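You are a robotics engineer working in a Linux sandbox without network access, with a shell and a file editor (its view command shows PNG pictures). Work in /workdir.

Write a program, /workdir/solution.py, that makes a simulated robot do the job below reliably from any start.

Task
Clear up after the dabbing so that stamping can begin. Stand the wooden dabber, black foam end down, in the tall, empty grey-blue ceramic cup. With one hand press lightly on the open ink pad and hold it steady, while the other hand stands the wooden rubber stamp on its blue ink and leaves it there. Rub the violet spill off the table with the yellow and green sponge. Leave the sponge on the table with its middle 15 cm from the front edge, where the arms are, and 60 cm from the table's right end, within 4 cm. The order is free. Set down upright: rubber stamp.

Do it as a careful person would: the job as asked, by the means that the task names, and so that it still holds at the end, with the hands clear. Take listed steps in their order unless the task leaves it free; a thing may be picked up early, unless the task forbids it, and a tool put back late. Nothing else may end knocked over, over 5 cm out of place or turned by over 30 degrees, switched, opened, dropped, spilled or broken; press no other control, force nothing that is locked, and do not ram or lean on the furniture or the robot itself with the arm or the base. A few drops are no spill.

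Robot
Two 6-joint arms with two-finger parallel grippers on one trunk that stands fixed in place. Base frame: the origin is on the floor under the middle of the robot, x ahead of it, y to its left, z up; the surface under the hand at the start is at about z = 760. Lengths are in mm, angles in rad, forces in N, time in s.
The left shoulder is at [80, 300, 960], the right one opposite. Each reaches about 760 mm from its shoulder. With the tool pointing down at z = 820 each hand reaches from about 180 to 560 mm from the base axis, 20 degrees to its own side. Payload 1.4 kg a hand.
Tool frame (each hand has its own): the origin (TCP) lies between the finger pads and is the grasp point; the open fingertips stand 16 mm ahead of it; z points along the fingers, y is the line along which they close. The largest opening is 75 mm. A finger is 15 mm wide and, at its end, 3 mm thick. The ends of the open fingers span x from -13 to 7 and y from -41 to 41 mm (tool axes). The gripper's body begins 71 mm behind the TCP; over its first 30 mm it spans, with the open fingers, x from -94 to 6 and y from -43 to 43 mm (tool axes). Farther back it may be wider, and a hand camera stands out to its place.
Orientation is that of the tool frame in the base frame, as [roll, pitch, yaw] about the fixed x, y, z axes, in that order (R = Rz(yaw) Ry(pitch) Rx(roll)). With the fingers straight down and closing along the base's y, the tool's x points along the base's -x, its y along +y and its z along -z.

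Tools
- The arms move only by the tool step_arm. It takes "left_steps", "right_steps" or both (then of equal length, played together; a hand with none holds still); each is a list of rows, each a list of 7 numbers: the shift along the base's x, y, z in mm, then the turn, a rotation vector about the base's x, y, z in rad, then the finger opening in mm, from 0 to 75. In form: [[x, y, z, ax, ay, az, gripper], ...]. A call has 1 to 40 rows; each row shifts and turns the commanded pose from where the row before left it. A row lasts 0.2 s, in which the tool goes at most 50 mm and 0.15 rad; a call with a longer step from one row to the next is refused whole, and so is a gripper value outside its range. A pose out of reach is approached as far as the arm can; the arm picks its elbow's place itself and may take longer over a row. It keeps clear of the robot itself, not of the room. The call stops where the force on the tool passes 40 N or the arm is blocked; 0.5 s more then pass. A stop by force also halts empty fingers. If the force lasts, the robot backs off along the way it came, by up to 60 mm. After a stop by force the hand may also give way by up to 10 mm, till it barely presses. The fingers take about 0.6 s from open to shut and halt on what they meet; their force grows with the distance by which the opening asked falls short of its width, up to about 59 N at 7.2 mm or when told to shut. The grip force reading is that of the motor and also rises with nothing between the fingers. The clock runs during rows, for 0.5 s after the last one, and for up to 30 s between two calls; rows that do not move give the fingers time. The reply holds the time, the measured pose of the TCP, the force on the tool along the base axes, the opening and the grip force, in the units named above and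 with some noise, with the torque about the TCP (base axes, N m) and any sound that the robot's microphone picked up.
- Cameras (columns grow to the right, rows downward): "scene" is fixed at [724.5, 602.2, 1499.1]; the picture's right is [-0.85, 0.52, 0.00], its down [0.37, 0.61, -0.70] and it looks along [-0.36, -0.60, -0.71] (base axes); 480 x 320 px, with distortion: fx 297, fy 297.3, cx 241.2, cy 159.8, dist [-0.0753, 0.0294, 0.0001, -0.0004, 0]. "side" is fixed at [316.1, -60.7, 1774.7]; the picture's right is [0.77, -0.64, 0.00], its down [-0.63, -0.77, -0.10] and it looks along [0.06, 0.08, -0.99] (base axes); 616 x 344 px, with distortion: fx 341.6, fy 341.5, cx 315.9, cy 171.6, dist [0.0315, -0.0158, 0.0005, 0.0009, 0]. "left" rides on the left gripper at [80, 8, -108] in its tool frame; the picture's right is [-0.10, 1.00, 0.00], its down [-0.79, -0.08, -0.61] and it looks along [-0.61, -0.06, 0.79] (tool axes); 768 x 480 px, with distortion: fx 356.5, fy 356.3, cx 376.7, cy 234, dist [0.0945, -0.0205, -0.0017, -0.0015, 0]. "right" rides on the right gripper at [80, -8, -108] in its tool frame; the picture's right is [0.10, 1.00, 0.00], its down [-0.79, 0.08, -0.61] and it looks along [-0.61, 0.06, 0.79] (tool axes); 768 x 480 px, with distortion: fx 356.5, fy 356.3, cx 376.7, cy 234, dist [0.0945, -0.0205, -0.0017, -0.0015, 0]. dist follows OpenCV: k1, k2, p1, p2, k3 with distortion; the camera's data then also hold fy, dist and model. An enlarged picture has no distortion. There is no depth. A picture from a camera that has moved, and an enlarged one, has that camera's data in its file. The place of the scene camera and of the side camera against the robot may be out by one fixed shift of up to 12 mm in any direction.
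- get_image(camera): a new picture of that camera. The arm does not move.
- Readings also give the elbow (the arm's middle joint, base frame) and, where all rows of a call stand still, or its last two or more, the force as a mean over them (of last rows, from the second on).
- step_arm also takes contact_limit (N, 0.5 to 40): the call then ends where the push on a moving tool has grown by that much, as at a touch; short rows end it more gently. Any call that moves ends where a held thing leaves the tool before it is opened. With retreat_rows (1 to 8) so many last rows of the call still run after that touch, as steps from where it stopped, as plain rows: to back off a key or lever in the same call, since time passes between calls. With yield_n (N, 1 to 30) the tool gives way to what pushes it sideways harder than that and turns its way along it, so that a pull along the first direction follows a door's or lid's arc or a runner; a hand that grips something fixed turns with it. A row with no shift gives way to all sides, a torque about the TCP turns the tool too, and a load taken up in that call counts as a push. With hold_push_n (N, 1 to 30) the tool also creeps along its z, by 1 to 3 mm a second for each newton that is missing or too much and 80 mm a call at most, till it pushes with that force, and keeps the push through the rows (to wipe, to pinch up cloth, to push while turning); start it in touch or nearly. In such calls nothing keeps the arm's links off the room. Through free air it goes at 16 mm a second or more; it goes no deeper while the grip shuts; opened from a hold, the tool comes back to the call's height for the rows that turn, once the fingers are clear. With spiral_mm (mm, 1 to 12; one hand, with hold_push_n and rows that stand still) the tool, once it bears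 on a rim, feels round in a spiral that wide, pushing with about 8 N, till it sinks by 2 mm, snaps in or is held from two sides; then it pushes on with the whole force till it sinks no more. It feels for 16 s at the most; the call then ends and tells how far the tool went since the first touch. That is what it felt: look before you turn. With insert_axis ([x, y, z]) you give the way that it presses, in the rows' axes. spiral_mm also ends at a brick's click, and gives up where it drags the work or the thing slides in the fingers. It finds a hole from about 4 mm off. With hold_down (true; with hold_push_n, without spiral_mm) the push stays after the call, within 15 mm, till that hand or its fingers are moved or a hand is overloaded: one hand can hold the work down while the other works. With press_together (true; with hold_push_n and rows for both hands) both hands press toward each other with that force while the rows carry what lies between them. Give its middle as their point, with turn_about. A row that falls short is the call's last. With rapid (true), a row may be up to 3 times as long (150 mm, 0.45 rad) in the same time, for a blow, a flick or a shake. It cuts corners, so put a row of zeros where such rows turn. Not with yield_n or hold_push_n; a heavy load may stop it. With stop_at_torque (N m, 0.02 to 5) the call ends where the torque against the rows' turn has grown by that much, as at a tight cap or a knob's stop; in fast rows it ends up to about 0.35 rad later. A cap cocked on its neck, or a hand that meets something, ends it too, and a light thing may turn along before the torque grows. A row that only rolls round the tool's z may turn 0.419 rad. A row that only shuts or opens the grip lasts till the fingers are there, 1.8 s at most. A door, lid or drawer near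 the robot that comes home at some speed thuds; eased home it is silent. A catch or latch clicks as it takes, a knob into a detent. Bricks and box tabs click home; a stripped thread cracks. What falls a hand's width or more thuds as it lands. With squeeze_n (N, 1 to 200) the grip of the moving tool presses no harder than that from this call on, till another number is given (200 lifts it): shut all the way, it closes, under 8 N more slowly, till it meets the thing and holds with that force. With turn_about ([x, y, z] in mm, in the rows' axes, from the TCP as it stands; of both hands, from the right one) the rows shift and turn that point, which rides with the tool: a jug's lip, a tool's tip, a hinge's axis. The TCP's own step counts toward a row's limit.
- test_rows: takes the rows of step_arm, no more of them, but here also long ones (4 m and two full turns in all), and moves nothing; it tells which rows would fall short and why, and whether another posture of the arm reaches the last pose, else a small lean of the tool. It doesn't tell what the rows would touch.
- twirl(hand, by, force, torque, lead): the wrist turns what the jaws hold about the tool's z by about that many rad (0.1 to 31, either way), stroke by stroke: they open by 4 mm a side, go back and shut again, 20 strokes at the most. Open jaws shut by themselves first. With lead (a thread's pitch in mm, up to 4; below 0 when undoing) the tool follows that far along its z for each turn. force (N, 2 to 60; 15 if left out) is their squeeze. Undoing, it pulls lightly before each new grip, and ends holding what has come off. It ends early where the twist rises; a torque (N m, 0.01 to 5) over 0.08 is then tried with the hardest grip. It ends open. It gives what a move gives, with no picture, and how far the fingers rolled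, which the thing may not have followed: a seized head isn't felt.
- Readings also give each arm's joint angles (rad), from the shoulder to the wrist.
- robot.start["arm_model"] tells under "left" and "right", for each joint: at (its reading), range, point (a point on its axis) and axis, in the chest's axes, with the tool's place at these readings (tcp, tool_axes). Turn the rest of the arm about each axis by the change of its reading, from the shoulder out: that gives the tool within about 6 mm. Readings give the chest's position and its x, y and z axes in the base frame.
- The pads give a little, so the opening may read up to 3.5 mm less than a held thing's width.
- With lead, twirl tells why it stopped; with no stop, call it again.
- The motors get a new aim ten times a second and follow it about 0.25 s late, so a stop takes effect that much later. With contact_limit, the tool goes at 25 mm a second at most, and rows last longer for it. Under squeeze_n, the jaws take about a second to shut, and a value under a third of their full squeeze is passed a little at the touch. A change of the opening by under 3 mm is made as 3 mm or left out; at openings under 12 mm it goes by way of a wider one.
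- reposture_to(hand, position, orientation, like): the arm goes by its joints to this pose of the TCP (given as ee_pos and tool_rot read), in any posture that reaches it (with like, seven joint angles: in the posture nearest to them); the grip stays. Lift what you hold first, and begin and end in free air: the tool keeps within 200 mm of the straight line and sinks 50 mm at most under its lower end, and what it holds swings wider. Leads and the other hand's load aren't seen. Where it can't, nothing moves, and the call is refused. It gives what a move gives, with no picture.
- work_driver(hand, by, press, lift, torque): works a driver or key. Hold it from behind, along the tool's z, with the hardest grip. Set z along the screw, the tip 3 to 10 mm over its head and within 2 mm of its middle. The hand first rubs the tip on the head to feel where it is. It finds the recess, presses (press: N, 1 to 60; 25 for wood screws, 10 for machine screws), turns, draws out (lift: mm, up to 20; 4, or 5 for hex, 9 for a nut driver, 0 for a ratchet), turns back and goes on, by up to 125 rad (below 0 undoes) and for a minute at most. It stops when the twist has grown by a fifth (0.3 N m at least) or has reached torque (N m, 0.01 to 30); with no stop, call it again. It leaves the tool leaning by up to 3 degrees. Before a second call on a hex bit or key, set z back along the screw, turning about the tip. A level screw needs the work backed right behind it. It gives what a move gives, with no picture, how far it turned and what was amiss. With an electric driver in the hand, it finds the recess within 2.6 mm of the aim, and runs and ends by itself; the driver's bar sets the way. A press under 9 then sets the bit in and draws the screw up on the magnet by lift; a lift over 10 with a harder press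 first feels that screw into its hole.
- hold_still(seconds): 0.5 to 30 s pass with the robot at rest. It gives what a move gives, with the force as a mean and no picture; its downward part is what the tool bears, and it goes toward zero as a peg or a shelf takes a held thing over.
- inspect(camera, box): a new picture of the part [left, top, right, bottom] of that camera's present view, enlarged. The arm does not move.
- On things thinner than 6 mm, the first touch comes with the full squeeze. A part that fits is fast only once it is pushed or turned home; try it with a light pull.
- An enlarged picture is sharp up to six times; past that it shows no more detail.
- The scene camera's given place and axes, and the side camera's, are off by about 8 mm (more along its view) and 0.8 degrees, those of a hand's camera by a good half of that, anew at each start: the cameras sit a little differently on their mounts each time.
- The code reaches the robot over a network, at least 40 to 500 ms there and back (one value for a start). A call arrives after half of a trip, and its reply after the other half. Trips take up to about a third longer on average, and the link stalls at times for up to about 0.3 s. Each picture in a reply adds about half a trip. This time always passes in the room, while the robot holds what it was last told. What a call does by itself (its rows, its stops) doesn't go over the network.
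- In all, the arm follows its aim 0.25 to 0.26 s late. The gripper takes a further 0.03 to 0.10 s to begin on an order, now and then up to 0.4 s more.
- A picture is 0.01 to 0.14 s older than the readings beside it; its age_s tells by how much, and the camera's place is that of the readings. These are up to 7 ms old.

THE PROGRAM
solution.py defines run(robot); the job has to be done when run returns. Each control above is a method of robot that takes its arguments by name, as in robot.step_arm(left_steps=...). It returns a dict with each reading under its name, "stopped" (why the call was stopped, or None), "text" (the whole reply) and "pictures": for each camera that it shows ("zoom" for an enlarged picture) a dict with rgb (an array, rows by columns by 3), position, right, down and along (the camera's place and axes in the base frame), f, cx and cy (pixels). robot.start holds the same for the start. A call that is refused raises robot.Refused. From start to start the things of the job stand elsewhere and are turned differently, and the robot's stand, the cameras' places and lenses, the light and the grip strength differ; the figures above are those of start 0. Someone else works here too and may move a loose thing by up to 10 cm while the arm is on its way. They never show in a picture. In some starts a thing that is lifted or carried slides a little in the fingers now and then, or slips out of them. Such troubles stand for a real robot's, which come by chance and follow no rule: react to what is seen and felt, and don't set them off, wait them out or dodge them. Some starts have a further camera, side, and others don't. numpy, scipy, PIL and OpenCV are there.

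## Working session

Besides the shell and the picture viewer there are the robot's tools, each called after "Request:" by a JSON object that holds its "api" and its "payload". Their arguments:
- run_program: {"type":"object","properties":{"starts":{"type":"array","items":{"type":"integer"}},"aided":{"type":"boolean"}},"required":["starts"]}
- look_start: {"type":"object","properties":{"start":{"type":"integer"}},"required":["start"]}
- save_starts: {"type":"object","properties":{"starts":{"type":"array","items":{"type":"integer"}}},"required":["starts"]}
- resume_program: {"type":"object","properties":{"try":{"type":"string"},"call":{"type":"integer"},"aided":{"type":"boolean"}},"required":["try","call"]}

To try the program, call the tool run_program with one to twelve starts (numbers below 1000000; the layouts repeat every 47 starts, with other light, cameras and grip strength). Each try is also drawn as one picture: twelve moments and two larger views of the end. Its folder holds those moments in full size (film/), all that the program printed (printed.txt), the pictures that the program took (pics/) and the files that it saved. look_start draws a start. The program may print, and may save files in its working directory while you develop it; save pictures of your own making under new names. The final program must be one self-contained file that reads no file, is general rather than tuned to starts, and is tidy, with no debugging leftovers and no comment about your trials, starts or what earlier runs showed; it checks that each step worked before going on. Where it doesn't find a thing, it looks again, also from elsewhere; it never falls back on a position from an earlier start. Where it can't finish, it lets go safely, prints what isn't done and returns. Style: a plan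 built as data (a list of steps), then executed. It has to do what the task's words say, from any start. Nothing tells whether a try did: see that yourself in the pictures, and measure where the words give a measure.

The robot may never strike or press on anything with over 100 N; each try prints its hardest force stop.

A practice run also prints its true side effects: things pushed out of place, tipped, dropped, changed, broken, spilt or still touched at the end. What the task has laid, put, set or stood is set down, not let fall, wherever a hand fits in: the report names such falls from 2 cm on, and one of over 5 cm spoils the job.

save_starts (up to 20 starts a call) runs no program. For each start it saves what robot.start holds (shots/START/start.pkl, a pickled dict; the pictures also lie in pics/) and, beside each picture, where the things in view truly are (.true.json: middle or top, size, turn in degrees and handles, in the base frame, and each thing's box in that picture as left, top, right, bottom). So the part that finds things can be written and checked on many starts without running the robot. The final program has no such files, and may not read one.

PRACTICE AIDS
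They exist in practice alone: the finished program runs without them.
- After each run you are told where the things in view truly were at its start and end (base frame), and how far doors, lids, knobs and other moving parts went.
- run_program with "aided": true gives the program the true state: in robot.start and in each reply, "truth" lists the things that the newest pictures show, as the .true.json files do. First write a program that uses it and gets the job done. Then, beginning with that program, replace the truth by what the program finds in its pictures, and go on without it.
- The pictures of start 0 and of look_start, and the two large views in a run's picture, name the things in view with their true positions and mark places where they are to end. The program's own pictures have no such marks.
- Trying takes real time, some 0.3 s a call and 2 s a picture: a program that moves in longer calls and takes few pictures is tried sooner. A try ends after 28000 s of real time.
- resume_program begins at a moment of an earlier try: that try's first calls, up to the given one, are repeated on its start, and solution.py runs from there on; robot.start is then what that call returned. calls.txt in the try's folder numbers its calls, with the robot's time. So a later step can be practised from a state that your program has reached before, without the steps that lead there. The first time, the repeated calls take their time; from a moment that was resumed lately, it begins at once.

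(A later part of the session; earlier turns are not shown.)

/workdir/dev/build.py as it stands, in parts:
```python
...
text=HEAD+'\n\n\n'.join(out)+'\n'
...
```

Request:
{"api": "run_program", "payload": {"starts": [874354,986963,888269,873780,932510,599126,593630,936775,898873,595217,498695,868286]}}

```text
start 874354: the program ran to its end; ended at 286 s after 195 calls; force stops 0; side effects: none; picture: runs/052_start874354/film.png
truly, at the start (base frame, mm): varnish dabber middle [378.0, 102.0, 810.0], turned 57.0 degrees; brush pot middle [641.0, -17.0, 807.0], turned -136.0 degrees; rubber stamp middle [624.0, 291.0, 799.0], turned 84.0 degrees; ink pad middle [594.0, 148.0, 768.0], turned -4.0 degrees; ink pad top [591.0, 112.0, 774.0], turned -4.0 degrees; sponge middle [397.0, -197.0, 776.0]; craft table top [738.0, -50.0, 760.0], turned -90.0 degrees; paint rag middle [687.0, -466.0, 761.0], its own corners [[606.0, -399.0, 761.0], [625.0, -546.0, 763.0], [767.0, -531.0, 767.0], [754.0, -386.0, 762.0]], 100% lying open; yellow wide brush middle [710.0, 409.0, 765.0], turned 3.0 degrees; turntable plate middle [750.0, 280.0, 801.0], turned to -0.0 degrees (shut 0.0, open 360.0); paint palette middle [744.0, -247.0, 765.0], turned -89.0 degrees; painting turntable middle [750.0, 280.0, 776.0], turned -90.0 degrees; old silver disc middle [690.0, 530.0, 761.0], turned -78.0 degrees; yellow wide brush bristles middle [803.0, 414.0, 766.0], turned to 0.3 degrees (shut 0.0, open 65.0); rinse jar middle [820.0, -415.0, 805.0], turned -90.0 degrees
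truly, at the end (base frame, mm): varnish dabber middle [647.0, -23.0, 816.0], turned 102.0 degrees; brush pot middle [639.0, -17.0, 807.0], turned -136.0 degrees; rubber stamp middle [594.0, 112.0, 813.0], turned -3.0 degrees; ink pad middle [594.0, 148.0, 768.0], turned -4.0 degrees; ink pad top [592.0, 112.0, 774.0], turned -4.0 degrees; sponge middle [491.0, -254.0, 776.0]; craft table top [738.0, -50.0, 760.0], turned -90.0 degrees
truly, parts that move: turntable plate turns from 0 (shut) to 360 (open) degrees: -0 at the start, -0 to -0 on the way, -0 at the end; yellow wide brush bristles turns from 0 (shut) to 65 (open) degrees: 0.3 at the start, 0.3 to 0.3 on the way, 0.3 at the end; brown flat brush bristles turns from 0 (shut) to 65 (open) degrees: 0.2 at the start, 0.2 to 0.2 on the way, 0.2 at the end; red liner brush bristles turns from 0 (shut) to 65 (open) degrees: 0.8 at the start, 0.8 to 0.8 on the way, 0.8 at the end

start 986963: the program ran to its end; ended at 315 s after 195 calls; force stops 0; side effects: none; picture: runs/052_start986963/film.png
truly, at the start (base frame, mm): varnish dabber middle [513.0, 181.0, 810.0], turned -11.0 degrees; brush pot middle [718.0, -80.0, 807.0], turned -132.0 degrees; rubber stamp middle [674.0, 262.0, 799.0], turned -14.0 degrees; ink pad middle [686.0, 74.0, 768.0], turned 148.0 degrees; ink pad top [705.0, 105.0, 774.0], turned 148.0 degrees; sponge middle [474.0, -241.0, 776.0]; craft table top [788.0, -50.0, 760.0], turned -90.0 degrees; paint rag middle [737.0, -466.0, 761.0], its own corners [[656.0, -399.0, 761.0], [675.0, -546.0, 763.0], [817.0, -531.0, 767.0], [804.0, -386.0, 762.0]], 100% lying open; yellow wide brush middle [760.0, 409.0, 765.0], turned 3.0 degrees; turntable plate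 middle [800.0, 280.0, 801.0], turned to -0.0 degrees (shut 0.0, open 360.0); painting turntable middle [800.0, 280.0, 776.0], turned -90.0 degrees; paint palette middle [794.0, -247.0, 765.0], turned -89.0 degrees; old silver disc middle [740.0, 530.0, 761.0], turned -78.0 degrees
truly, at the end (base frame, mm): varnish dabber middle [727.0, -79.0, 816.0], turned -42.0 degrees; brush pot middle [718.0, -80.0, 807.0], turned -132.0 degrees; rubber stamp middle [711.0, 109.0, 813.0], turned -32.0 degrees; ink pad middle [688.0, 75.0, 768.0], turned 148.0 degrees; ink pad top [707.0, 106.0, 774.0], turned 148.0 degrees; sponge middle [543.0, -251.0, 776.0]; craft table top [788.0, -50.0, 760.0], turned -90.0 degrees
truly, parts that move: turntable plate turns from 0 (shut) to 360 (open) degrees: -0 at the start, -0 to -0 on the way, -0 at the end; brown flat brush bristles turns from 0 (shut) to 65 (open) degrees: 0.2 at the start, 0.2 to 0.2 on the way, 0.2 at the end; yellow wide brush bristles turns from 0 (shut) to 65 (open) degrees: 0.3 at the start, 0.3 to 0.3 on the way, 0.3 at the end; red liner brush bristles turns from 0 (shut) to 65 (open) degrees: 0.8 at the start, 0.8 to 0.8 on the way, 0.8 at the end

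start 888269: the program ran to its end; ended at 332 s after 191 calls; force stops 0; side effects: none; picture: runs/052_start888269/film.png
truly, at the start (base frame, mm): varnish dabber middle [353.0, 165.0, 810.0], turned -140.0 degrees; brush pot middle [562.0, -10.0, 807.0], turned -74.0 degrees; rubber stamp middle [465.0, 244.0, 799.0], turned 31.0 degrees; ink pad middle [650.0, 169.0, 768.0], turned -139.0 degrees; ink pad top [626.0, 196.0, 774.0], turned -139.0 degrees; sponge middle [422.0, -226.0, 776.0]; craft table top [738.0, 0.0, 760.0], turned -90.0 degrees; paint rag middle [687.0, -416.0, 761.0], its own corners [[606.0, -349.0, 761.0], [625.0, -496.0, 763.0], [767.0, -481.0, 767.0], [754.0, -336.0, 762.0]], 100% lying open; turntable plate middle [750.0, 330.0, 801.0], turned to -0.0 degrees (shut 0.0, open 360.0); painting turntable middle [750.0, 330.0, 776.0], turned -90.0 degrees; yellow wide brush middle [710.0, 459.0, 765.0], turned 3.0 degrees; paint palette middle [744.0, -197.0, 765.0], turned -89.0 degrees; old silver disc middle [690.0, 580.0, 761.0], turned -78.0 degrees; rinse jar middle [820.0, -365.0, 805.0], turned -90.0 degrees
truly, at the end (base frame, mm): varnish dabber middle [568.0, -9.0, 816.0], turned -144.0 degrees; brush pot middle [563.0, -10.0, 807.0], turned -75.0 degrees; rubber stamp middle [628.0, 193.0, 813.0], turned 41.0 degrees; ink pad middle [649.0, 170.0, 768.0], turned -137.0 degrees; ink pad top [625.0, 196.0, 774.0], turned -137.0 degrees; sponge middle [496.0, -203.0, 776.0]; craft table top [738.0, 0.0, 760.0], turned -90.0 degrees
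truly, parts that move: turntable plate turns from 0 (shut) to 360 (open) degrees: -0 at the start, -0 to -0 on the way, -0 at the end; brown flat brush bristles turns from 0 (shut) to 65 (open) degrees: 0.2 at the start, 0.2 to 0.2 on the way, 0.2 at the end; red liner brush bristles turns from 0 (shut) to 65 (open) degrees: 0.8 at the start, 0.8 to 0.8 on the way, 0.8 at the end

start 873780: the program ran to its end; ended at 305 s after 207 calls; force stops 0; side effects: none; picture: runs/052_start873780/film.png
truly, at the start (base frame, mm): varnish dabber middle [424.0, 88.0, 810.0], turned -129.0 degrees; brush pot middle [658.0, -114.0, 807.0], turned -88.0 degrees; rubber stamp middle [494.0, 189.0, 799.0], turned 84.0 degrees; ink pad middle [652.0, 199.0, 768.0], turned -83.0 degrees; ink pad top [616.0, 195.0, 774.0], turned -83.0 degrees; sponge middle [439.0, -337.0, 776.0]; craft table top [788.0, -100.0, 760.0], turned -90.0 degrees; yellow wide brush middle [760.0, 359.0, 765.0], turned 3.0 degrees; old silver disc middle [740.0, 480.0, 761.0], turned -78.0 degrees; paint palette middle [794.0, -297.0, 765.0], turned -89.0 degrees; turntable plate middle [800.0, 230.0, 801.0], turned to -0.0 degrees (shut 0.0, open 360.0); paint rag middle [737.0, -516.0, 761.0], its own corners [[656.0, -449.0, 761.0], [675.0, -596.0, 763.0], [817.0, -581.0, 767.0], [804.0, -436.0, 762.0]], 100% lying open; painting turntable middle [800.0, 230.0, 776.0], turned -90.0 degrees
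truly, at the end (base frame, mm): varnish dabber middle [668.0, -109.0, 816.0], turned 140.0 degrees; brush pot middle [658.0, -114.0, 807.0], turned -88.0 degrees; rubber stamp middle [614.0, 197.0, 813.0], turned 97.0 degrees; ink pad middle [652.0, 199.0, 768.0], turned -83.0 degrees; ink pad top [616.0, 194.0, 774.0], turned -83.0 degrees; sponge middle [545.0, -304.0, 776.0]; craft table top [788.0, -100.0, 760.0], turned -90.0 degrees
truly, parts that move: turntable plate turns from 0 (shut) to 360 (open) degrees: -0 at the start, -0 to -0 on the way, -0 at the end; brown flat brush bristles turns from 0 (shut) to 65 (open) degrees: 0.2 at the start, 0.2 to 0.2 on the way, 0.2 at the end; yellow wide brush bristles turns from 0 (shut) to 65 (open) degrees: 0.3 at the start, 0.3 to 0.3 on the way, 0.3 at the end

start 932510: the program ran to its end; ended at 317 s after 185 calls; force stops 0; side effects: none; picture: runs/052_start932510/film.png
truly, at the start (base frame, mm): varnish dabber middle [353.0, -3.0, 810.0], turned -45.0 degrees; brush pot middle [585.0, -49.0, 807.0], turned -62.0 degrees; rubber stamp middle [409.0, 316.0, 799.0], turned -160.0 degrees; ink pad middle [433.0, 131.0, 768.0], turned 64.0 degrees; ink pad top [466.0, 115.0, 774.0], turned 64.0 degrees; sponge middle [467.0, -218.0, 776.0]; craft table top [688.0, -100.0, 760.0], turned -90.0 degrees; yellow wide brush middle [660.0, 359.0, 765.0], turned 3.0 degrees; paint palette middle [694.0, -297.0, 765.0], turned -89.0 degrees; turntable plate middle [700.0, 230.0, 801.0], turned to -0.0 degrees (shut 0.0, open 360.0); old silver disc middle [640.0, 480.0, 761.0], turned -78.0 degrees; painting turntable middle [700.0, 230.0, 776.0], turned -90.0 degrees; paint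 rag middle [637.0, -516.0, 761.0], its own corners [[556.0, -449.0, 761.0], [575.0, -596.0, 763.0], [717.0, -581.0, 767.0], [704.0, -436.0, 762.0]], 100% lying open; yellow wide brush bristles middle [753.0, 364.0, 766.0], turned to 0.3 degrees (shut 0.0, open 65.0); half-painted disc middle [746.0, -119.0, 761.0], turned 12.0 degrees; sanding block middle [650.0, 610.0, 775.0], turned -5.0 degrees
truly, at the end (base frame, mm): varnish dabber middle [586.0, -48.0, 816.0], turned -41.0 degrees; brush pot middle [585.0, -49.0, 807.0], turned -62.0 degrees; rubber stamp middle [467.0, 117.0, 813.0], turned 65.0 degrees; ink pad middle [434.0, 131.0, 768.0], turned 65.0 degrees; ink pad top [467.0, 115.0, 774.0], turned 65.0 degrees; sponge middle [442.0, -306.0, 776.0]; craft table top [688.0, -100.0, 760.0], turned -90.0 degrees; yellow wide brush middle [660.0, 359.0, 765.0], turned 3.0 degrees
truly, parts that move: turntable plate turns from 0 (shut) to 360 (open) degrees: -0 at the start, -0 to -0 on the way, -0 at the end; yellow wide brush bristles turns from 0 (shut) to 65 (open) degrees: 0.3 at the start, 0.3 to 0.3 on the way, 0.3 at the end; brown flat brush bristles turns from 0 (shut) to 65 (open) degrees: 0.2 at the start, 0.2 to 0.2 on the way, 0.2 at the end

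start 599126: the program ran to its end; ended at 275 s after 191 calls; force stops 0; side effects: none; picture: runs/052_start599126/film.png
truly, at the start (base frame, mm): varnish dabber middle [451.0, 175.0, 810.0], turned -103.0 degrees; brush pot middle [581.0, -140.0, 807.0], turned 14.0 degrees; rubber stamp middle [431.0, 89.0, 799.0], turned 54.0 degrees; ink pad middle [689.0, 37.0, 768.0], turned -61.0 degrees; ink pad top [657.0, 20.0, 774.0], turned -61.0 degrees; sponge middle [394.0, -267.0, 776.0]; craft table top [738.0, -100.0, 760.0], turned -90.0 degrees; yellow wide brush middle [710.0, 359.0, 765.0], turned 3.0 degrees; paint palette middle [744.0, -297.0, 765.0], turned -89.0 degrees; turntable plate middle [750.0, 230.0, 801.0], turned to -0.0 degrees (shut 0.0, open 360.0); paint rag middle [687.0, -516.0, 761.0], its own corners [[606.0, -449.0, 761.0], [625.0, -596.0, 763.0], [767.0, -581.0, 767.0], [754.0, -436.0, 762.0]], 100% lying open; painting turntable middle [750.0, 230.0, 776.0], turned -90.0 degrees; sanding block middle [700.0, 610.0, 775.0], turned -5.0 degrees
truly, at the end (base frame, mm): varnish dabber middle [583.0, -140.0, 816.0], turned -98.0 degrees; brush pot middle [581.0, -140.0, 807.0], turned 14.0 degrees; rubber stamp middle [658.0, 17.0, 813.0], turned -62.0 degrees; ink pad middle [689.0, 36.0, 768.0], turned -61.0 degrees; ink pad top [658.0, 19.0, 774.0], turned -61.0 degrees; sponge middle [494.0, -305.0, 776.0]; craft table top [738.0, -100.0, 760.0], turned -90.0 degrees
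truly, parts that move: turntable plate turns from 0 (shut) to 360 (open) degrees: -0 at the start, -0.1 to 0.2 on the way, -0 at the end; brown flat brush bristles turns from 0 (shut) to 65 (open) degrees: 0.2 at the start, 0.2 to 0.2 on the way, 0.2 at the end; yellow wide brush bristles turns from 0 (shut) to 65 (open) degrees: 0.3 at the start, 0.3 to 0.3 on the way, 0.3 at the end; red liner brush bristles turns from 0 (shut) to 65 (open) degrees: 0.8 at the start, 0.8 to 0.8 on the way, 0.8 at the end

start 593630: the program ran to its end; ended at 295 s after 184 calls; force stops 0; side effects: none; picture: runs/052_start593630/film.png
truly, at the start (base frame, mm): varnish dabber middle [332.0, 70.0, 810.0], turned 87.0 degrees; brush pot middle [559.0, -28.0, 807.0], turned 84.0 degrees; rubber stamp middle [366.0, 334.0, 799.0], turned 176.0 degrees; ink pad middle [531.0, 134.0, 768.0], turned -154.0 degrees; ink pad top [515.0, 167.0, 774.0], turned -154.0 degrees; sponge middle [458.0, -302.0, 776.0]; craft table top [688.0, -50.0, 760.0], turned -90.0 degrees; yellow wide brush middle [660.0, 409.0, 765.0], turned 3.0 degrees; turntable plate middle [700.0, 280.0, 801.0], turned to -0.0 degrees (shut 0.0, open 360.0); paint rag middle [637.0, -466.0, 761.0], its own corners [[556.0, -399.0, 761.0], [575.0, -546.0, 763.0], [717.0, -531.0, 767.0], [704.0, -386.0, 762.0]], 100% lying open; painting turntable middle [700.0, 280.0, 776.0], turned -90.0 degrees; paint palette middle [694.0, -247.0, 765.0], turned -89.0 degrees; old silver disc middle [640.0, 530.0, 761.0], turned -78.0 degrees; yellow wide brush bristles middle [753.0, 414.0, 766.0], turned to 0.3 degrees (shut 0.0, open 65.0); rinse jar middle [770.0, -415.0, 805.0], turned -90.0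 degrees; half-painted disc middle [746.0, -69.0, 761.0], turned 12.0 degrees
truly, at the end (base frame, mm): varnish dabber middle [568.0, -23.0, 816.0], turned 79.0 degrees; brush pot middle [559.0, -28.0, 807.0], turned 84.0 degrees; rubber stamp middle [519.0, 173.0, 813.0], turned 24.0 degrees; ink pad middle [534.0, 138.0, 768.0], turned -153.0 degrees; ink pad top [518.0, 170.0, 774.0], turned -153.0 degrees; sponge middle [444.0, -252.0, 776.0]; craft table top [688.0, -50.0, 760.0], turned -90.0 degrees; paint rag middle [637.0, -466.0, 761.0], its own corners [[556.0, -399.0, 761.0], [575.0, -546.0, 763.0], [717.0, -531.0, 767.0], [704.0, -386.0, 762.0]], 100% lying open
truly, parts that move: turntable plate turns from 0 (shut) to 360 (open) degrees: -0 at the start, -0 to -0 on the way, -0 at the end; yellow wide brush bristles turns from 0 (shut) to 65 (open) degrees: 0.3 at the start, 0.3 to 0.3 on the way, 0.3 at the end; brown flat brush bristles turns from 0 (shut) to 65 (open) degrees: 0.2 at the start, 0.2 to 0.2 on the way, 0.2 at the end; blue round brush bristles turns from 0 (shut) to 65 (open) degrees: 0.3 at the start, 0.3 to 0.3 on the way, 0.3 at the end

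start 936775: the program ran to its end; ended at 318 s after 204 calls; force stops 0; side effects: none; picture: runs/052_start936775/film.png
truly, at the start (base frame, mm): varnish dabber middle [455.0, 115.0, 810.0], turned 61.0 degrees; brush pot middle [666.0, -85.0, 807.0], turned 39.0 degrees; rubber stamp middle [634.0, 291.0, 799.0], turned 77.0 degrees; ink pad middle [689.0, 78.0, 768.0], turned 104.0 degrees; ink pad top [724.0, 87.0, 774.0], turned 104.0 degrees; sponge middle [579.0, -205.0, 776.0]; craft table top [788.0, -100.0, 760.0], turned -90.0 degrees; yellow wide brush middle [760.0, 359.0, 765.0], turned 3.0 degrees; old silver disc middle [740.0, 480.0, 761.0], turned -78.0 degrees; paint palette middle [794.0, -297.0, 765.0], turned -89.0 degrees; turntable plate middle [800.0, 230.0, 801.0], turned to -0.0 degrees (shut 0.0, open 360.0); paint rag middle [737.0, -516.0, 761.0], its own corners [[656.0, -449.0, 761.0], [675.0, -596.0, 763.0], [817.0, -581.0, 767.0], [804.0, -436.0, 762.0]], 100% lying open; painting turntable middle [800.0, 230.0, 776.0], turned -90.0 degrees
truly, at the end (base frame, mm): varnish dabber middle [678.0, -71.0, 816.0], turned 59.0 degrees; brush pot middle [668.0, -80.0, 807.0], turned 39.0 degrees; rubber stamp middle [726.0, 87.0, 813.0], turned 102.0 degrees; ink pad middle [691.0, 79.0, 768.0], turned 104.0 degrees; ink pad top [726.0, 88.0, 774.0], turned 104.0 degrees; sponge middle [548.0, -298.0, 776.0]; craft table top [788.0, -100.0, 760.0], turned -90.0 degrees
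truly, parts that move: turntable plate turns from 0 (shut) to 360 (open) degrees: -0 at the start, -0 to -0 on the way, -0 at the end; brown flat brush bristles turns from 0 (shut) to 65 (open) degrees: 0.2 at the start, 0.2 to 0.2 on the way, 0.2 at the end; red liner brush bristles turns from 0 (shut) to 65 (open) degrees: 0.8 at the start, 0.8 to 0.8 on the way, 0.8 at the end; blue round brush bristles turns from 0 (shut) to 65 (open) degrees: 0.3 at the start, 0.3 to 0.3 on the way, 0.3 at the end; yellow wide brush bristles turns from 0 (shut) to 65 (open) degrees: 0.3 at the start, 0.3 to 0.3 on the way, 0.3 at the end

start 898873: the program ran to its end; ended at 261 s after 184 calls; force stops 0; side effects: none; picture: runs/052_start898873/film.png
truly, at the start (base frame, mm): varnish dabber middle [506.0, 78.0, 810.0], turned -26.0 degrees; brush pot middle [547.0, -47.0, 807.0], turned -176.0 degrees; rubber stamp middle [421.0, 245.0, 799.0], turned -156.0 degrees; ink pad middle [624.0, 148.0, 768.0], turned 158.0 degrees; ink pad top [638.0, 182.0, 774.0], turned 158.0 degrees; sponge middle [422.0, -149.0, 776.0]; craft table top [738.0, 0.0, 760.0], turned -90.0 degrees; paint rag middle [687.0, -416.0, 761.0], its own corners [[606.0, -349.0, 761.0], [625.0, -496.0, 763.0], [767.0, -481.0, 767.0], [754.0, -336.0, 762.0]], 100% lying open; turntable plate middle [750.0, 330.0, 801.0], turned to -0.0 degrees (shut 0.0, open 360.0); painting turntable middle [750.0, 330.0, 776.0], turned -90.0 degrees; yellow wide brush middle [710.0, 459.0, 765.0], turned 3.0 degrees; paint palette middle [744.0, -197.0, 765.0], turned -89.0 degrees; old silver disc middle [690.0, 580.0, 761.0], turned -78.0 degrees; rinse jar middle [820.0, -365.0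, 805.0], turned -90.0 degrees
truly, at the end (base frame, mm): varnish dabber middle [552.0, -45.0, 816.0], turned -36.0 degrees; brush pot middle [551.0, -45.0, 807.0], turned 179.0 degrees; rubber stamp middle [640.0, 185.0, 813.0], turned 157.0 degrees; ink pad middle [625.0, 149.0, 768.0], turned 158.0 degrees; ink pad top [639.0, 182.0, 774.0], turned 158.0 degrees; sponge middle [499.0, -200.0, 776.0]; craft table top [738.0, 0.0, 760.0], turned -90.0 degrees
truly, parts that move: turntable plate turns from 0 (shut) to 360 (open) degrees: -0 at the start, -0 to -0 on the way, -0 at the end; brown flat brush bristles turns from 0 (shut) to 65 (open) degrees: 0.2 at the start, 0.2 to 0.2 on the way, 0.2 at the end; yellow wide brush bristles turns from 0 (shut) to 65 (open) degrees: 0.3 at the start, 0.3 to 0.3 on the way, 0.3 at the end

start 595217: the program ran to its end; ended at 274 s after 197 calls; force stops 0; side effects: none; picture: runs/052_start595217/film.png
truly, at the start (base frame, mm): varnish dabber middle [402.0, 83.0, 810.0], turned -38.0 degrees; brush pot middle [589.0, 7.0, 807.0], turned -20.0 degrees; rubber stamp middle [382.0, 266.0, 799.0], turned -44.0 degrees; ink pad middle [572.0, 180.0, 768.0], turned -79.0 degrees; ink pad top [536.0, 173.0, 774.0], turned -79.0 degrees; sponge middle [494.0, -268.0, 776.0]; craft table top [738.0, -50.0, 760.0], turned -90.0 degrees; yellow wide brush middle [710.0, 409.0, 765.0], turned 3.0 degrees; paint rag middle [687.0, -466.0, 761.0], its own corners [[606.0, -399.0, 761.0], [625.0, -546.0, 763.0], [767.0, -531.0, 767.0], [754.0, -386.0, 762.0]], 100% lying open; turntable plate middle [750.0, 280.0, 801.0], turned to -0.0 degrees (shut 0.0, open 360.0); painting turntable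 middle [750.0, 280.0, 776.0], turned -90.0 degrees; paint palette middle [744.0, -247.0, 765.0], turned -89.0 degrees; old silver disc middle [690.0, 530.0, 761.0], turned -78.0 degrees; yellow wide brush bristles middle [803.0, 414.0, 766.0], turned to 0.3 degrees (shut 0.0, open 65.0); rinse jar middle [820.0, -415.0, 805.0], turned -90.0 degrees
truly, at the end (base frame, mm): varnish dabber middle [595.0, 4.0, 816.0], turned -42.0 degrees; brush pot middle [589.0, 7.0, 807.0], turned -20.0 degrees; rubber stamp middle [483.0, 113.0, 813.0], turned -79.0 degrees; ink pad middle [519.0, 120.0, 768.0], turned -79.0 degrees; ink pad top [483.0, 113.0, 774.0], turned -79.0 degrees; sponge middle [490.0, -254.0, 776.0]; craft table top [738.0, -50.0, 760.0], turned -90.0 degrees
truly, parts that move: turntable plate turns from 0 (shut) to 360 (open) degrees: -0 at the start, -0 to -0 on the way, -0 at the end; yellow wide brush bristles turns from 0 (shut) to 65 (open) degrees: 0.3 at the start, 0.3 to 0.3 on the way, 0.3 at the end; brown flat brush bristles turns from 0 (shut) to 65 (open) degrees: 0.2 at the start, 0.2 to 0.2 on the way, 0.2 at the end; red liner brush bristles turns from 0 (shut) to 65 (open) degrees: 0.8 at the start, 0.8 to 0.8 on the way, 0.8 at the end; blue round brush bristles turns from 0 (shut) to 65 (open) degrees: 0.3 at the start, 0.3 to 0.3 on the way, 0.3 at the end

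start 498695: the program ran to its end; ended at 287 s after 199 calls; force stops 0; side effects: none; picture: runs/052_start498695/film.png
truly, at the start (base frame, mm): varnish dabber middle [508.0, 78.0, 810.0], turned -71.0 degrees; brush pot middle [685.0, -49.0, 807.0], turned -65.0 degrees; rubber stamp middle [470.0, 190.0, 799.0], turned 55.0 degrees; ink pad middle [610.0, 225.0, 768.0], turned -99.0 degrees; ink pad top [574.0, 231.0, 774.0], turned -99.0 degrees; sponge middle [556.0, -210.0, 776.0]; craft table top [788.0, -50.0, 760.0], turned -90.0 degrees; paint rag middle [737.0, -466.0, 761.0], its own corners [[656.0, -399.0, 761.0], [675.0, -546.0, 763.0], [817.0, -531.0, 767.0], [804.0, -386.0, 762.0]], 100% lying open; yellow wide brush middle [760.0, 409.0, 765.0], turned 3.0 degrees; turntable plate middle [800.0, 280.0, 801.0], turned to -0.0 degrees (shut 0.0, open 360.0); paint palette middle [794.0, -247.0, 765.0], turned -89.0 degrees; painting turntable middle [800.0, 280.0, 776.0], turned -90.0 degrees; old silver disc middle [740.0, 530.0, 761.0], turned -78.0 degrees
truly, at the end (base frame, mm): varnish dabber middle [695.0, -48.0, 816.0], turned -128.0 degrees; brush pot middle [685.0, -50.0, 807.0], turned -65.0 degrees; rubber stamp middle [576.0, 237.0, 813.0], turned 81.0 degrees; ink pad middle [610.0, 225.0, 768.0], turned -99.0 degrees; ink pad top [574.0, 231.0, 774.0], turned -99.0 degrees; sponge middle [540.0, -255.0, 776.0]; craft table top [788.0, -50.0, 760.0], turned -90.0 degrees
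truly, parts that move: turntable plate turns from 0 (shut) to 360 (open) degrees: -0 at the start, -0 to -0 on the way, -0 at the end; brown flat brush bristles turns from 0 (shut) to 65 (open) degrees: 0.2 at the start, 0.2 to 0.2 on the way, 0.2 at the end; yellow wide brush bristles turns from 0 (shut) to 65 (open) degrees: 0.3 at the start, 0.3 to 0.3 on the way, 0.3 at the end

start 868286: the program ran to its end; ended at 270 s after 192 calls; force stops 0; side effects: none; picture: runs/052_start868286/film.png
truly, at the start (base frame, mm): varnish dabber middle [464.0, 39.0, 810.0], turned -24.0 degrees; brush pot middle [549.0, -148.0, 807.0], turned -171.0 degrees; rubber stamp middle [617.0, 253.0, 799.0], turned 6.0 degrees; ink pad middle [631.0, 30.0, 768.0], turned 86.0 degrees; ink pad top [667.0, 28.0, 774.0], turned 86.0 degrees; sponge middle [518.0, -324.0, 776.0]; craft table top [738.0, -100.0, 760.0], turned -90.0 degrees; yellow wide brush middle [710.0, 359.0, 765.0], turned 3.0 degrees; paint palette middle [744.0, -297.0, 765.0], turned -89.0 degrees; old silver disc middle [690.0, 480.0, 761.0], turned -78.0 degrees; turntable plate middle [750.0, 230.0, 801.0], turned to -0.0 degrees (shut 0.0, open 360.0); paint rag middle [687.0, -516.0, 761.0], its own corners [[606.0, -449.0, 761.0], [625.0, -596.0, 763.0], [767.0, -581.0, 767.0], [754.0, -436.0, 762.0]], 100% lying open; painting turntable middle [750.0, 230.0, 776.0], turned -90.0 degrees; sanding block middle [700.0, 610.0, 775.0], turned -5.0 degrees
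truly, at the end (base frame, mm): varnish dabber middle [552.0, -146.0, 816.0], turned -15.0 degrees; brush pot middle [552.0, -147.0, 807.0], turned -174.0 degrees; rubber stamp middle [670.0, 28.0, 813.0], turned -97.0 degrees; ink pad middle [633.0, 31.0, 768.0], turned 86.0 degrees; ink pad top [669.0, 29.0, 774.0], turned 86.0 degrees; sponge middle [499.0, -306.0, 776.0]; craft table top [738.0, -100.0, 760.0], turned -90.0 degrees
truly, parts that move: turntable plate turns from 0 (shut) to 360 (open) degrees: -0 at the start, -0 to -0 on the way, -0 at the end; brown flat brush bristles turns from 0 (shut) to 65 (open) degrees: 0.2 at the start, 0.2 to 0.2 on the way, 0.2 at the end; blue round brush bristles turns from 0 (shut) to 65 (open) degrees: 0.3 at the start, 0.3 to 0.3 on the way, 0.3 at the end; yellow wide brush bristles turns from 0 (shut) to 65 (open) degrees: 0.3 at the start, 0.3 to 0.3 on the way, 0.3 at the end; red liner brush bristles turns from 0 (shut) to 65 (open) degrees: 0.8 at the start, 0.8 to 0.8 on the way, 0.8 at the end
```

```bash
cd /workdir; cmp solution.py dev/bak/sol_052.py && echo same; ls runs | grep '^052'; ls runs/052_start874354 runs/052_start874354/film; ls runs/052_start874354/pics | grep png | tail -60; cat runs/052_start874354/printed.txt
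```

```text
same
052_start498695
052_start593630
052_start595217
052_start599126
052_start868286
052_start873780
052_start874354
052_start888269
052_start898873
052_start932510
052_start936775
052_start986963
runs/052_start874354:
calls.txt
film
film.png
pics
printed.txt
solution.py

runs/052_start874354/film:
00_0s.png
01_17s.png
02_35s.png
03_54s.png
04_70s.png
05_92s.png
06_115s.png
07_143s.png
08_170s.png
09_205s.png
10_239s.png
11_286s.png
000_left.png
000_right.png
000_scene.png
000_side.png
006_scene.png
007_zoom.png
008_zoom.png
009_zoom.png
010_zoom.png
011_zoom.png
012_side.png
013_left.png
014_right.png
015_scene.png
016_side.png
018_left.png
021_left.png
023_left.png
035_left.png
038_left.png
039_scene.png
050_left.png
052_scene.png
053_side.png
055_right.png
058_right.png
060_scene.png
061_zoom.png
062_side.png
063_zoom.png
065_right.png
069_right.png
073_right.png
075_right.png
084_right.png
145_right.png
148_right.png
158_right.png
160_scene.png
161_zoom.png
162_side.png
163_zoom.png
165_left.png
169_right.png
172_left.png
174_left.png
176_left.png
182_left.png
186_right.png
190_right.png
195_left.png
197_left.png
198_scene.png
220_left.png
221_left.png
223_right.png
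```

View /workdir/runs/052_start874354/film.png

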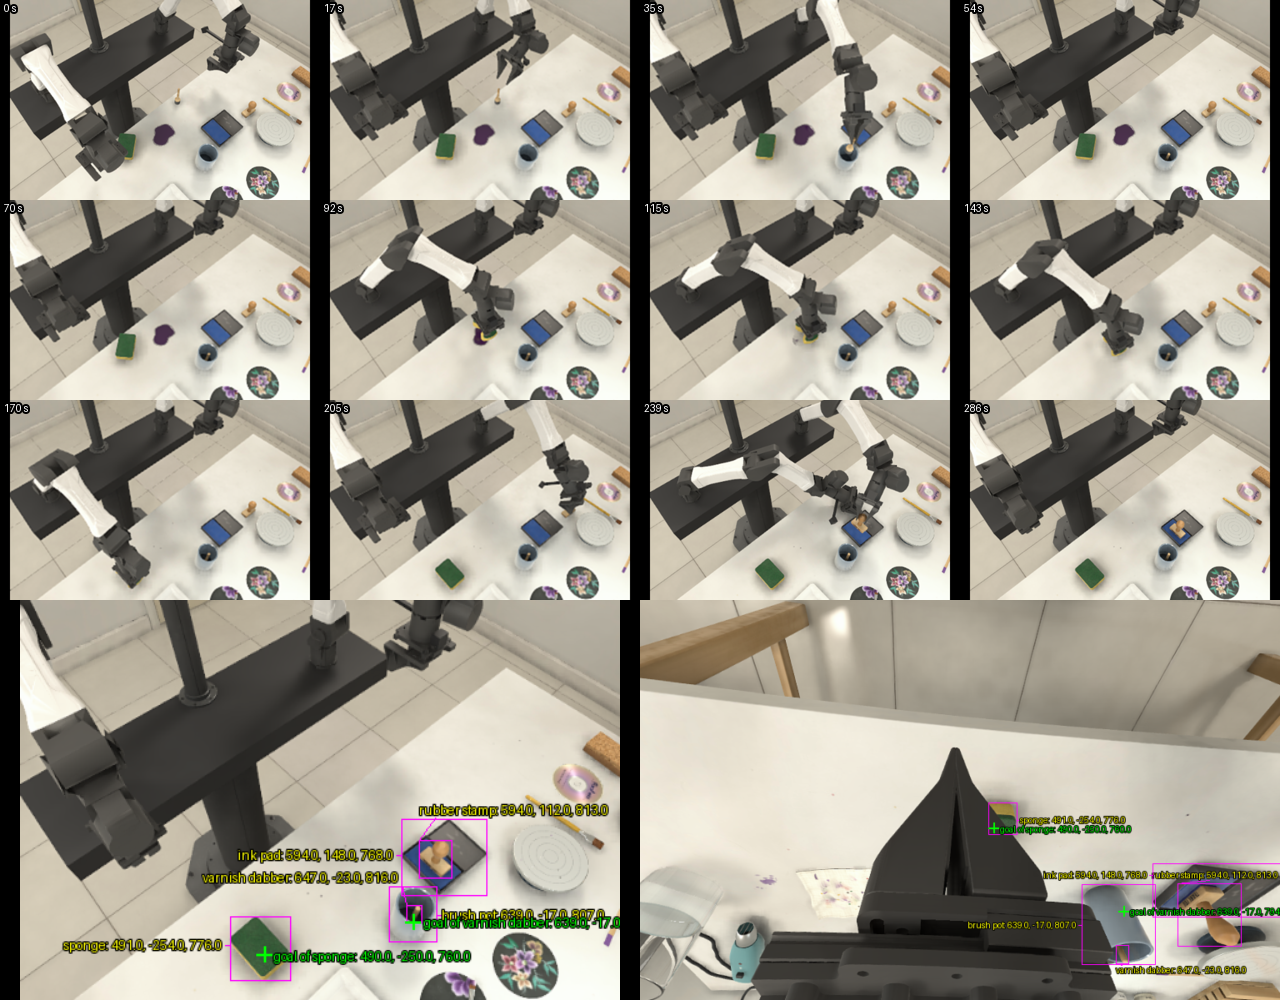

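```bash
cd /workdir; for d in runs/052_start*; do echo $d $(ls $d/pics | grep -E 'zoom.png|scene.png|side.png' | tr '\n' ' '); done; python3 -c "
from PIL import Image
print(Image.open('runs/052_start874354/film.png').size, Image.open('runs/052_start874354/film/11_286s.png').size, Image.open('runs/052_start874354/pics/161_zoom.png').size)"
```

```text
runs/052_start498695 000_scene.png 000_side.png 006_scene.png 007_zoom.png 008_zoom.png 009_zoom.png 010_zoom.png 011_zoom.png 012_side.png 015_scene.png 016_side.png 040_scene.png 041_side.png 042_zoom.png 057_scene.png 058_side.png 065_scene.png 066_zoom.png 067_side.png 068_zoom.png 166_scene.png 167_zoom.png 168_side.png 169_zoom.png
runs/052_start593630 000_scene.png 000_side.png 006_scene.png 007_zoom.png 008_zoom.png 009_zoom.png 010_zoom.png 011_zoom.png 012_zoom.png 013_side.png 014_zoom.png 017_scene.png 018_side.png 039_scene.png 055_scene.png 056_side.png 064_scene.png 065_zoom.png 066_side.png 067_zoom.png 157_scene.png 158_zoom.png 159_side.png 160_zoom.png 196_scene.png
runs/052_start595217 000_scene.png 000_side.png 006_scene.png 007_zoom.png 008_zoom.png 009_zoom.png 010_zoom.png 011_zoom.png 012_side.png 015_scene.png 016_side.png 036_scene.png 050_scene.png 051_side.png 063_scene.png 064_zoom.png 065_side.png 066_zoom.png 159_scene.png 160_zoom.png 161_side.png 162_zoom.png 191_scene.png 192_side.png 193_zoom.png 206_scene.png
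runs/052_start599126 000_scene.png 000_side.png 006_scene.png 007_zoom.png 008_zoom.png 009_zoom.png 010_zoom.png 011_zoom.png 012_side.png 015_scene.png 016_side.png 036_scene.png 037_side.png 038_zoom.png 051_scene.png 052_side.png 059_scene.png 060_zoom.png 061_side.png 062_zoom.png 152_scene.png 153_zoom.png 154_side.png 155_zoom.png 198_scene.png
runs/052_start868286 000_scene.png 000_side.png 006_scene.png 007_zoom.png 008_zoom.png 009_zoom.png 010_zoom.png 011_zoom.png 012_side.png 015_scene.png 016_side.png 053_scene.png 054_side.png 061_scene.png 062_zoom.png 063_side.png 064_zoom.png 160_scene.png 161_zoom.png 162_side.png 163_zoom.png 202_scene.png
runs/052_start873780 000_scene.png 000_side.png 006_scene.png 007_zoom.png 008_zoom.png 009_zoom.png 010_zoom.png 011_zoom.png 012_side.png 015_scene.png 016_side.png 042_scene.png 043_side.png 044_zoom.png 066_scene.png 067_side.png 074_scene.png 075_zoom.png 076_side.png 077_zoom.png 172_scene.png 173_zoom.png 174_side.png 175_zoom.png 215_scene.png
runs/052_start874354 000_scene.png 000_side.png 006_scene.png 007_zoom.png 008_zoom.png 009_zoom.png 010_zoom.png 011_zoom.png 012_side.png 015_scene.png 016_side.png 039_scene.png 052_scene.png 053_side.png 060_scene.png 061_zoom.png 062_side.png 063_zoom.png 160_scene.png 161_zoom.png 162_side.png 163_zoom.png 198_scene.png
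runs/052_start888269 000_scene.png 000_side.png 006_scene.png 007_zoom.png 008_zoom.png 009_zoom.png 010_zoom.png 011_zoom.png 012_side.png 016_scene.png 017_side.png 042_scene.png 055_scene.png 056_side.png 063_scene.png 064_zoom.png 065_side.png 066_zoom.png 157_scene.png 158_zoom.png 159_side.png 160_zoom.png
runs/052_start898873 000_scene.png 000_side.png 006_scene.png 007_zoom.png 008_zoom.png 009_zoom.png 010_zoom.png 011_zoom.png 012_side.png 015_scene.png 016_side.png 038_scene.png 050_scene.png 051_side.png 058_scene.png 059_zoom.png 060_side.png 061_zoom.png 155_scene.png 156_zoom.png 157_side.png 158_zoom.png 190_scene.png
runs/052_start932510 000_scene.png 000_side.png 006_scene.png 007_zoom.png 008_zoom.png 009_zoom.png 010_zoom.png 011_zoom.png 012_side.png 016_scene.png 017_side.png 038_scene.png 050_scene.png 051_side.png 060_scene.png 061_zoom.png 062_side.png 063_zoom.png 157_scene.png 158_zoom.png 159_side.png 160_zoom.png 196_scene.png
runs/052_start936775 000_scene.png 000_side.png 006_scene.png 007_zoom.png 008_zoom.png 009_zoom.png 010_zoom.png 011_zoom.png 012_side.png 015_scene.png 016_side.png 039_scene.png 058_scene.png 059_side.png 066_scene.png 067_zoom.png 068_side.png 069_zoom.png 170_scene.png 171_zoom.png 172_side.png 173_zoom.png 212_scene.png
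runs/052_start986963 000_scene.png 000_side.png 006_scene.png 007_zoom.png 008_zoom.png 009_zoom.png 010_zoom.png 011_zoom.png 012_side.png 015_scene.png 016_side.png 042_scene.png 058_scene.png 059_side.png 066_scene.png 067_zoom.png 068_side.png 069_zoom.png 167_scene.png 168_zoom.png 169_side.png 170_zoom.png 206_scene.png
(1280, 1000) (640, 400) (480, 320)
```

```bash
cd /workdir; cat > dev/mont52.py <<'EOF'
import glob, os, re
from PIL import Image, ImageDraw
rows=[]
for d in sorted(glob.glob('runs/052_start*')):
    names=sorted(os.listdir(d+'/pics'))
    have=set(names)
    quads=[]
    for n in names:
        m=re.match(r'(\d+)_scene.png',n)
        if m:
            k=int(m.group(1))
            if {f'{k+1:03d}_zoom.png',f'{k+2:03d}_side.png',f'{k+3:03d}_zoom.png'}<=have: quads.append(k)
    a,b=quads[0],quads[-1]
    ims=[Image.open(f'{d}/pics/{k:03d}_zoom.png').convert('RGB') for k in (a+1,b+1,a+3,b+3)]
    rows.append((d[-6:],ims))
    print(d,quads,[i.size for i in ims])
for part in range(2):
    W,H=390,250
    M=Image.new('RGB',(4*W,6*H))
    for r,(name,ims) in enumerate(rows[part*6:part*6+6]):
        for c,im in enumerate(ims):
            im=im.copy(); im.thumbnail((W-4,H-4))
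            M.paste(im,(c*W,r*H))
        ImageDraw.Draw(M).text((4,r*H+4),name,fill=(255,0,0))
    M.save(f'dev/spill52_{part}.png')
EOF
python3 dev/mont52.py
```

```text
runs/052_start498695 [65, 166] [(480, 320), (480, 320), (616, 346), (616, 346)]
runs/052_start593630 [64, 157] [(480, 320), (480, 320), (616, 346), (616, 346)]
runs/052_start595217 [63, 159] [(480, 320), (480, 320), (616, 346), (616, 346)]
runs/052_start599126 [59, 152] [(480, 320), (480, 320), (616, 346), (616, 346)]
runs/052_start868286 [61, 160] [(480, 320), (480, 320), (616, 346), (616, 346)]
runs/052_start873780 [74, 172] [(480, 320), (480, 320), (616, 346), (616, 346)]
runs/052_start874354 [60, 160] [(480, 320), (480, 320), (616, 346), (616, 346)]
runs/052_start888269 [63, 157] [(480, 320), (480, 320), (616, 346), (616, 346)]
runs/052_start898873 [58, 155] [(480, 320), (480, 320), (616, 346), (616, 346)]
runs/052_start932510 [60, 157] [(480, 320), (480, 320), (616, 346), (616, 346)]
runs/052_start936775 [66, 170] [(480, 320), (480, 320), (616, 346), (616, 346)]
runs/052_start986963 [66, 167] [(480, 320), (480, 320), (616, 346), (616, 346)]
```

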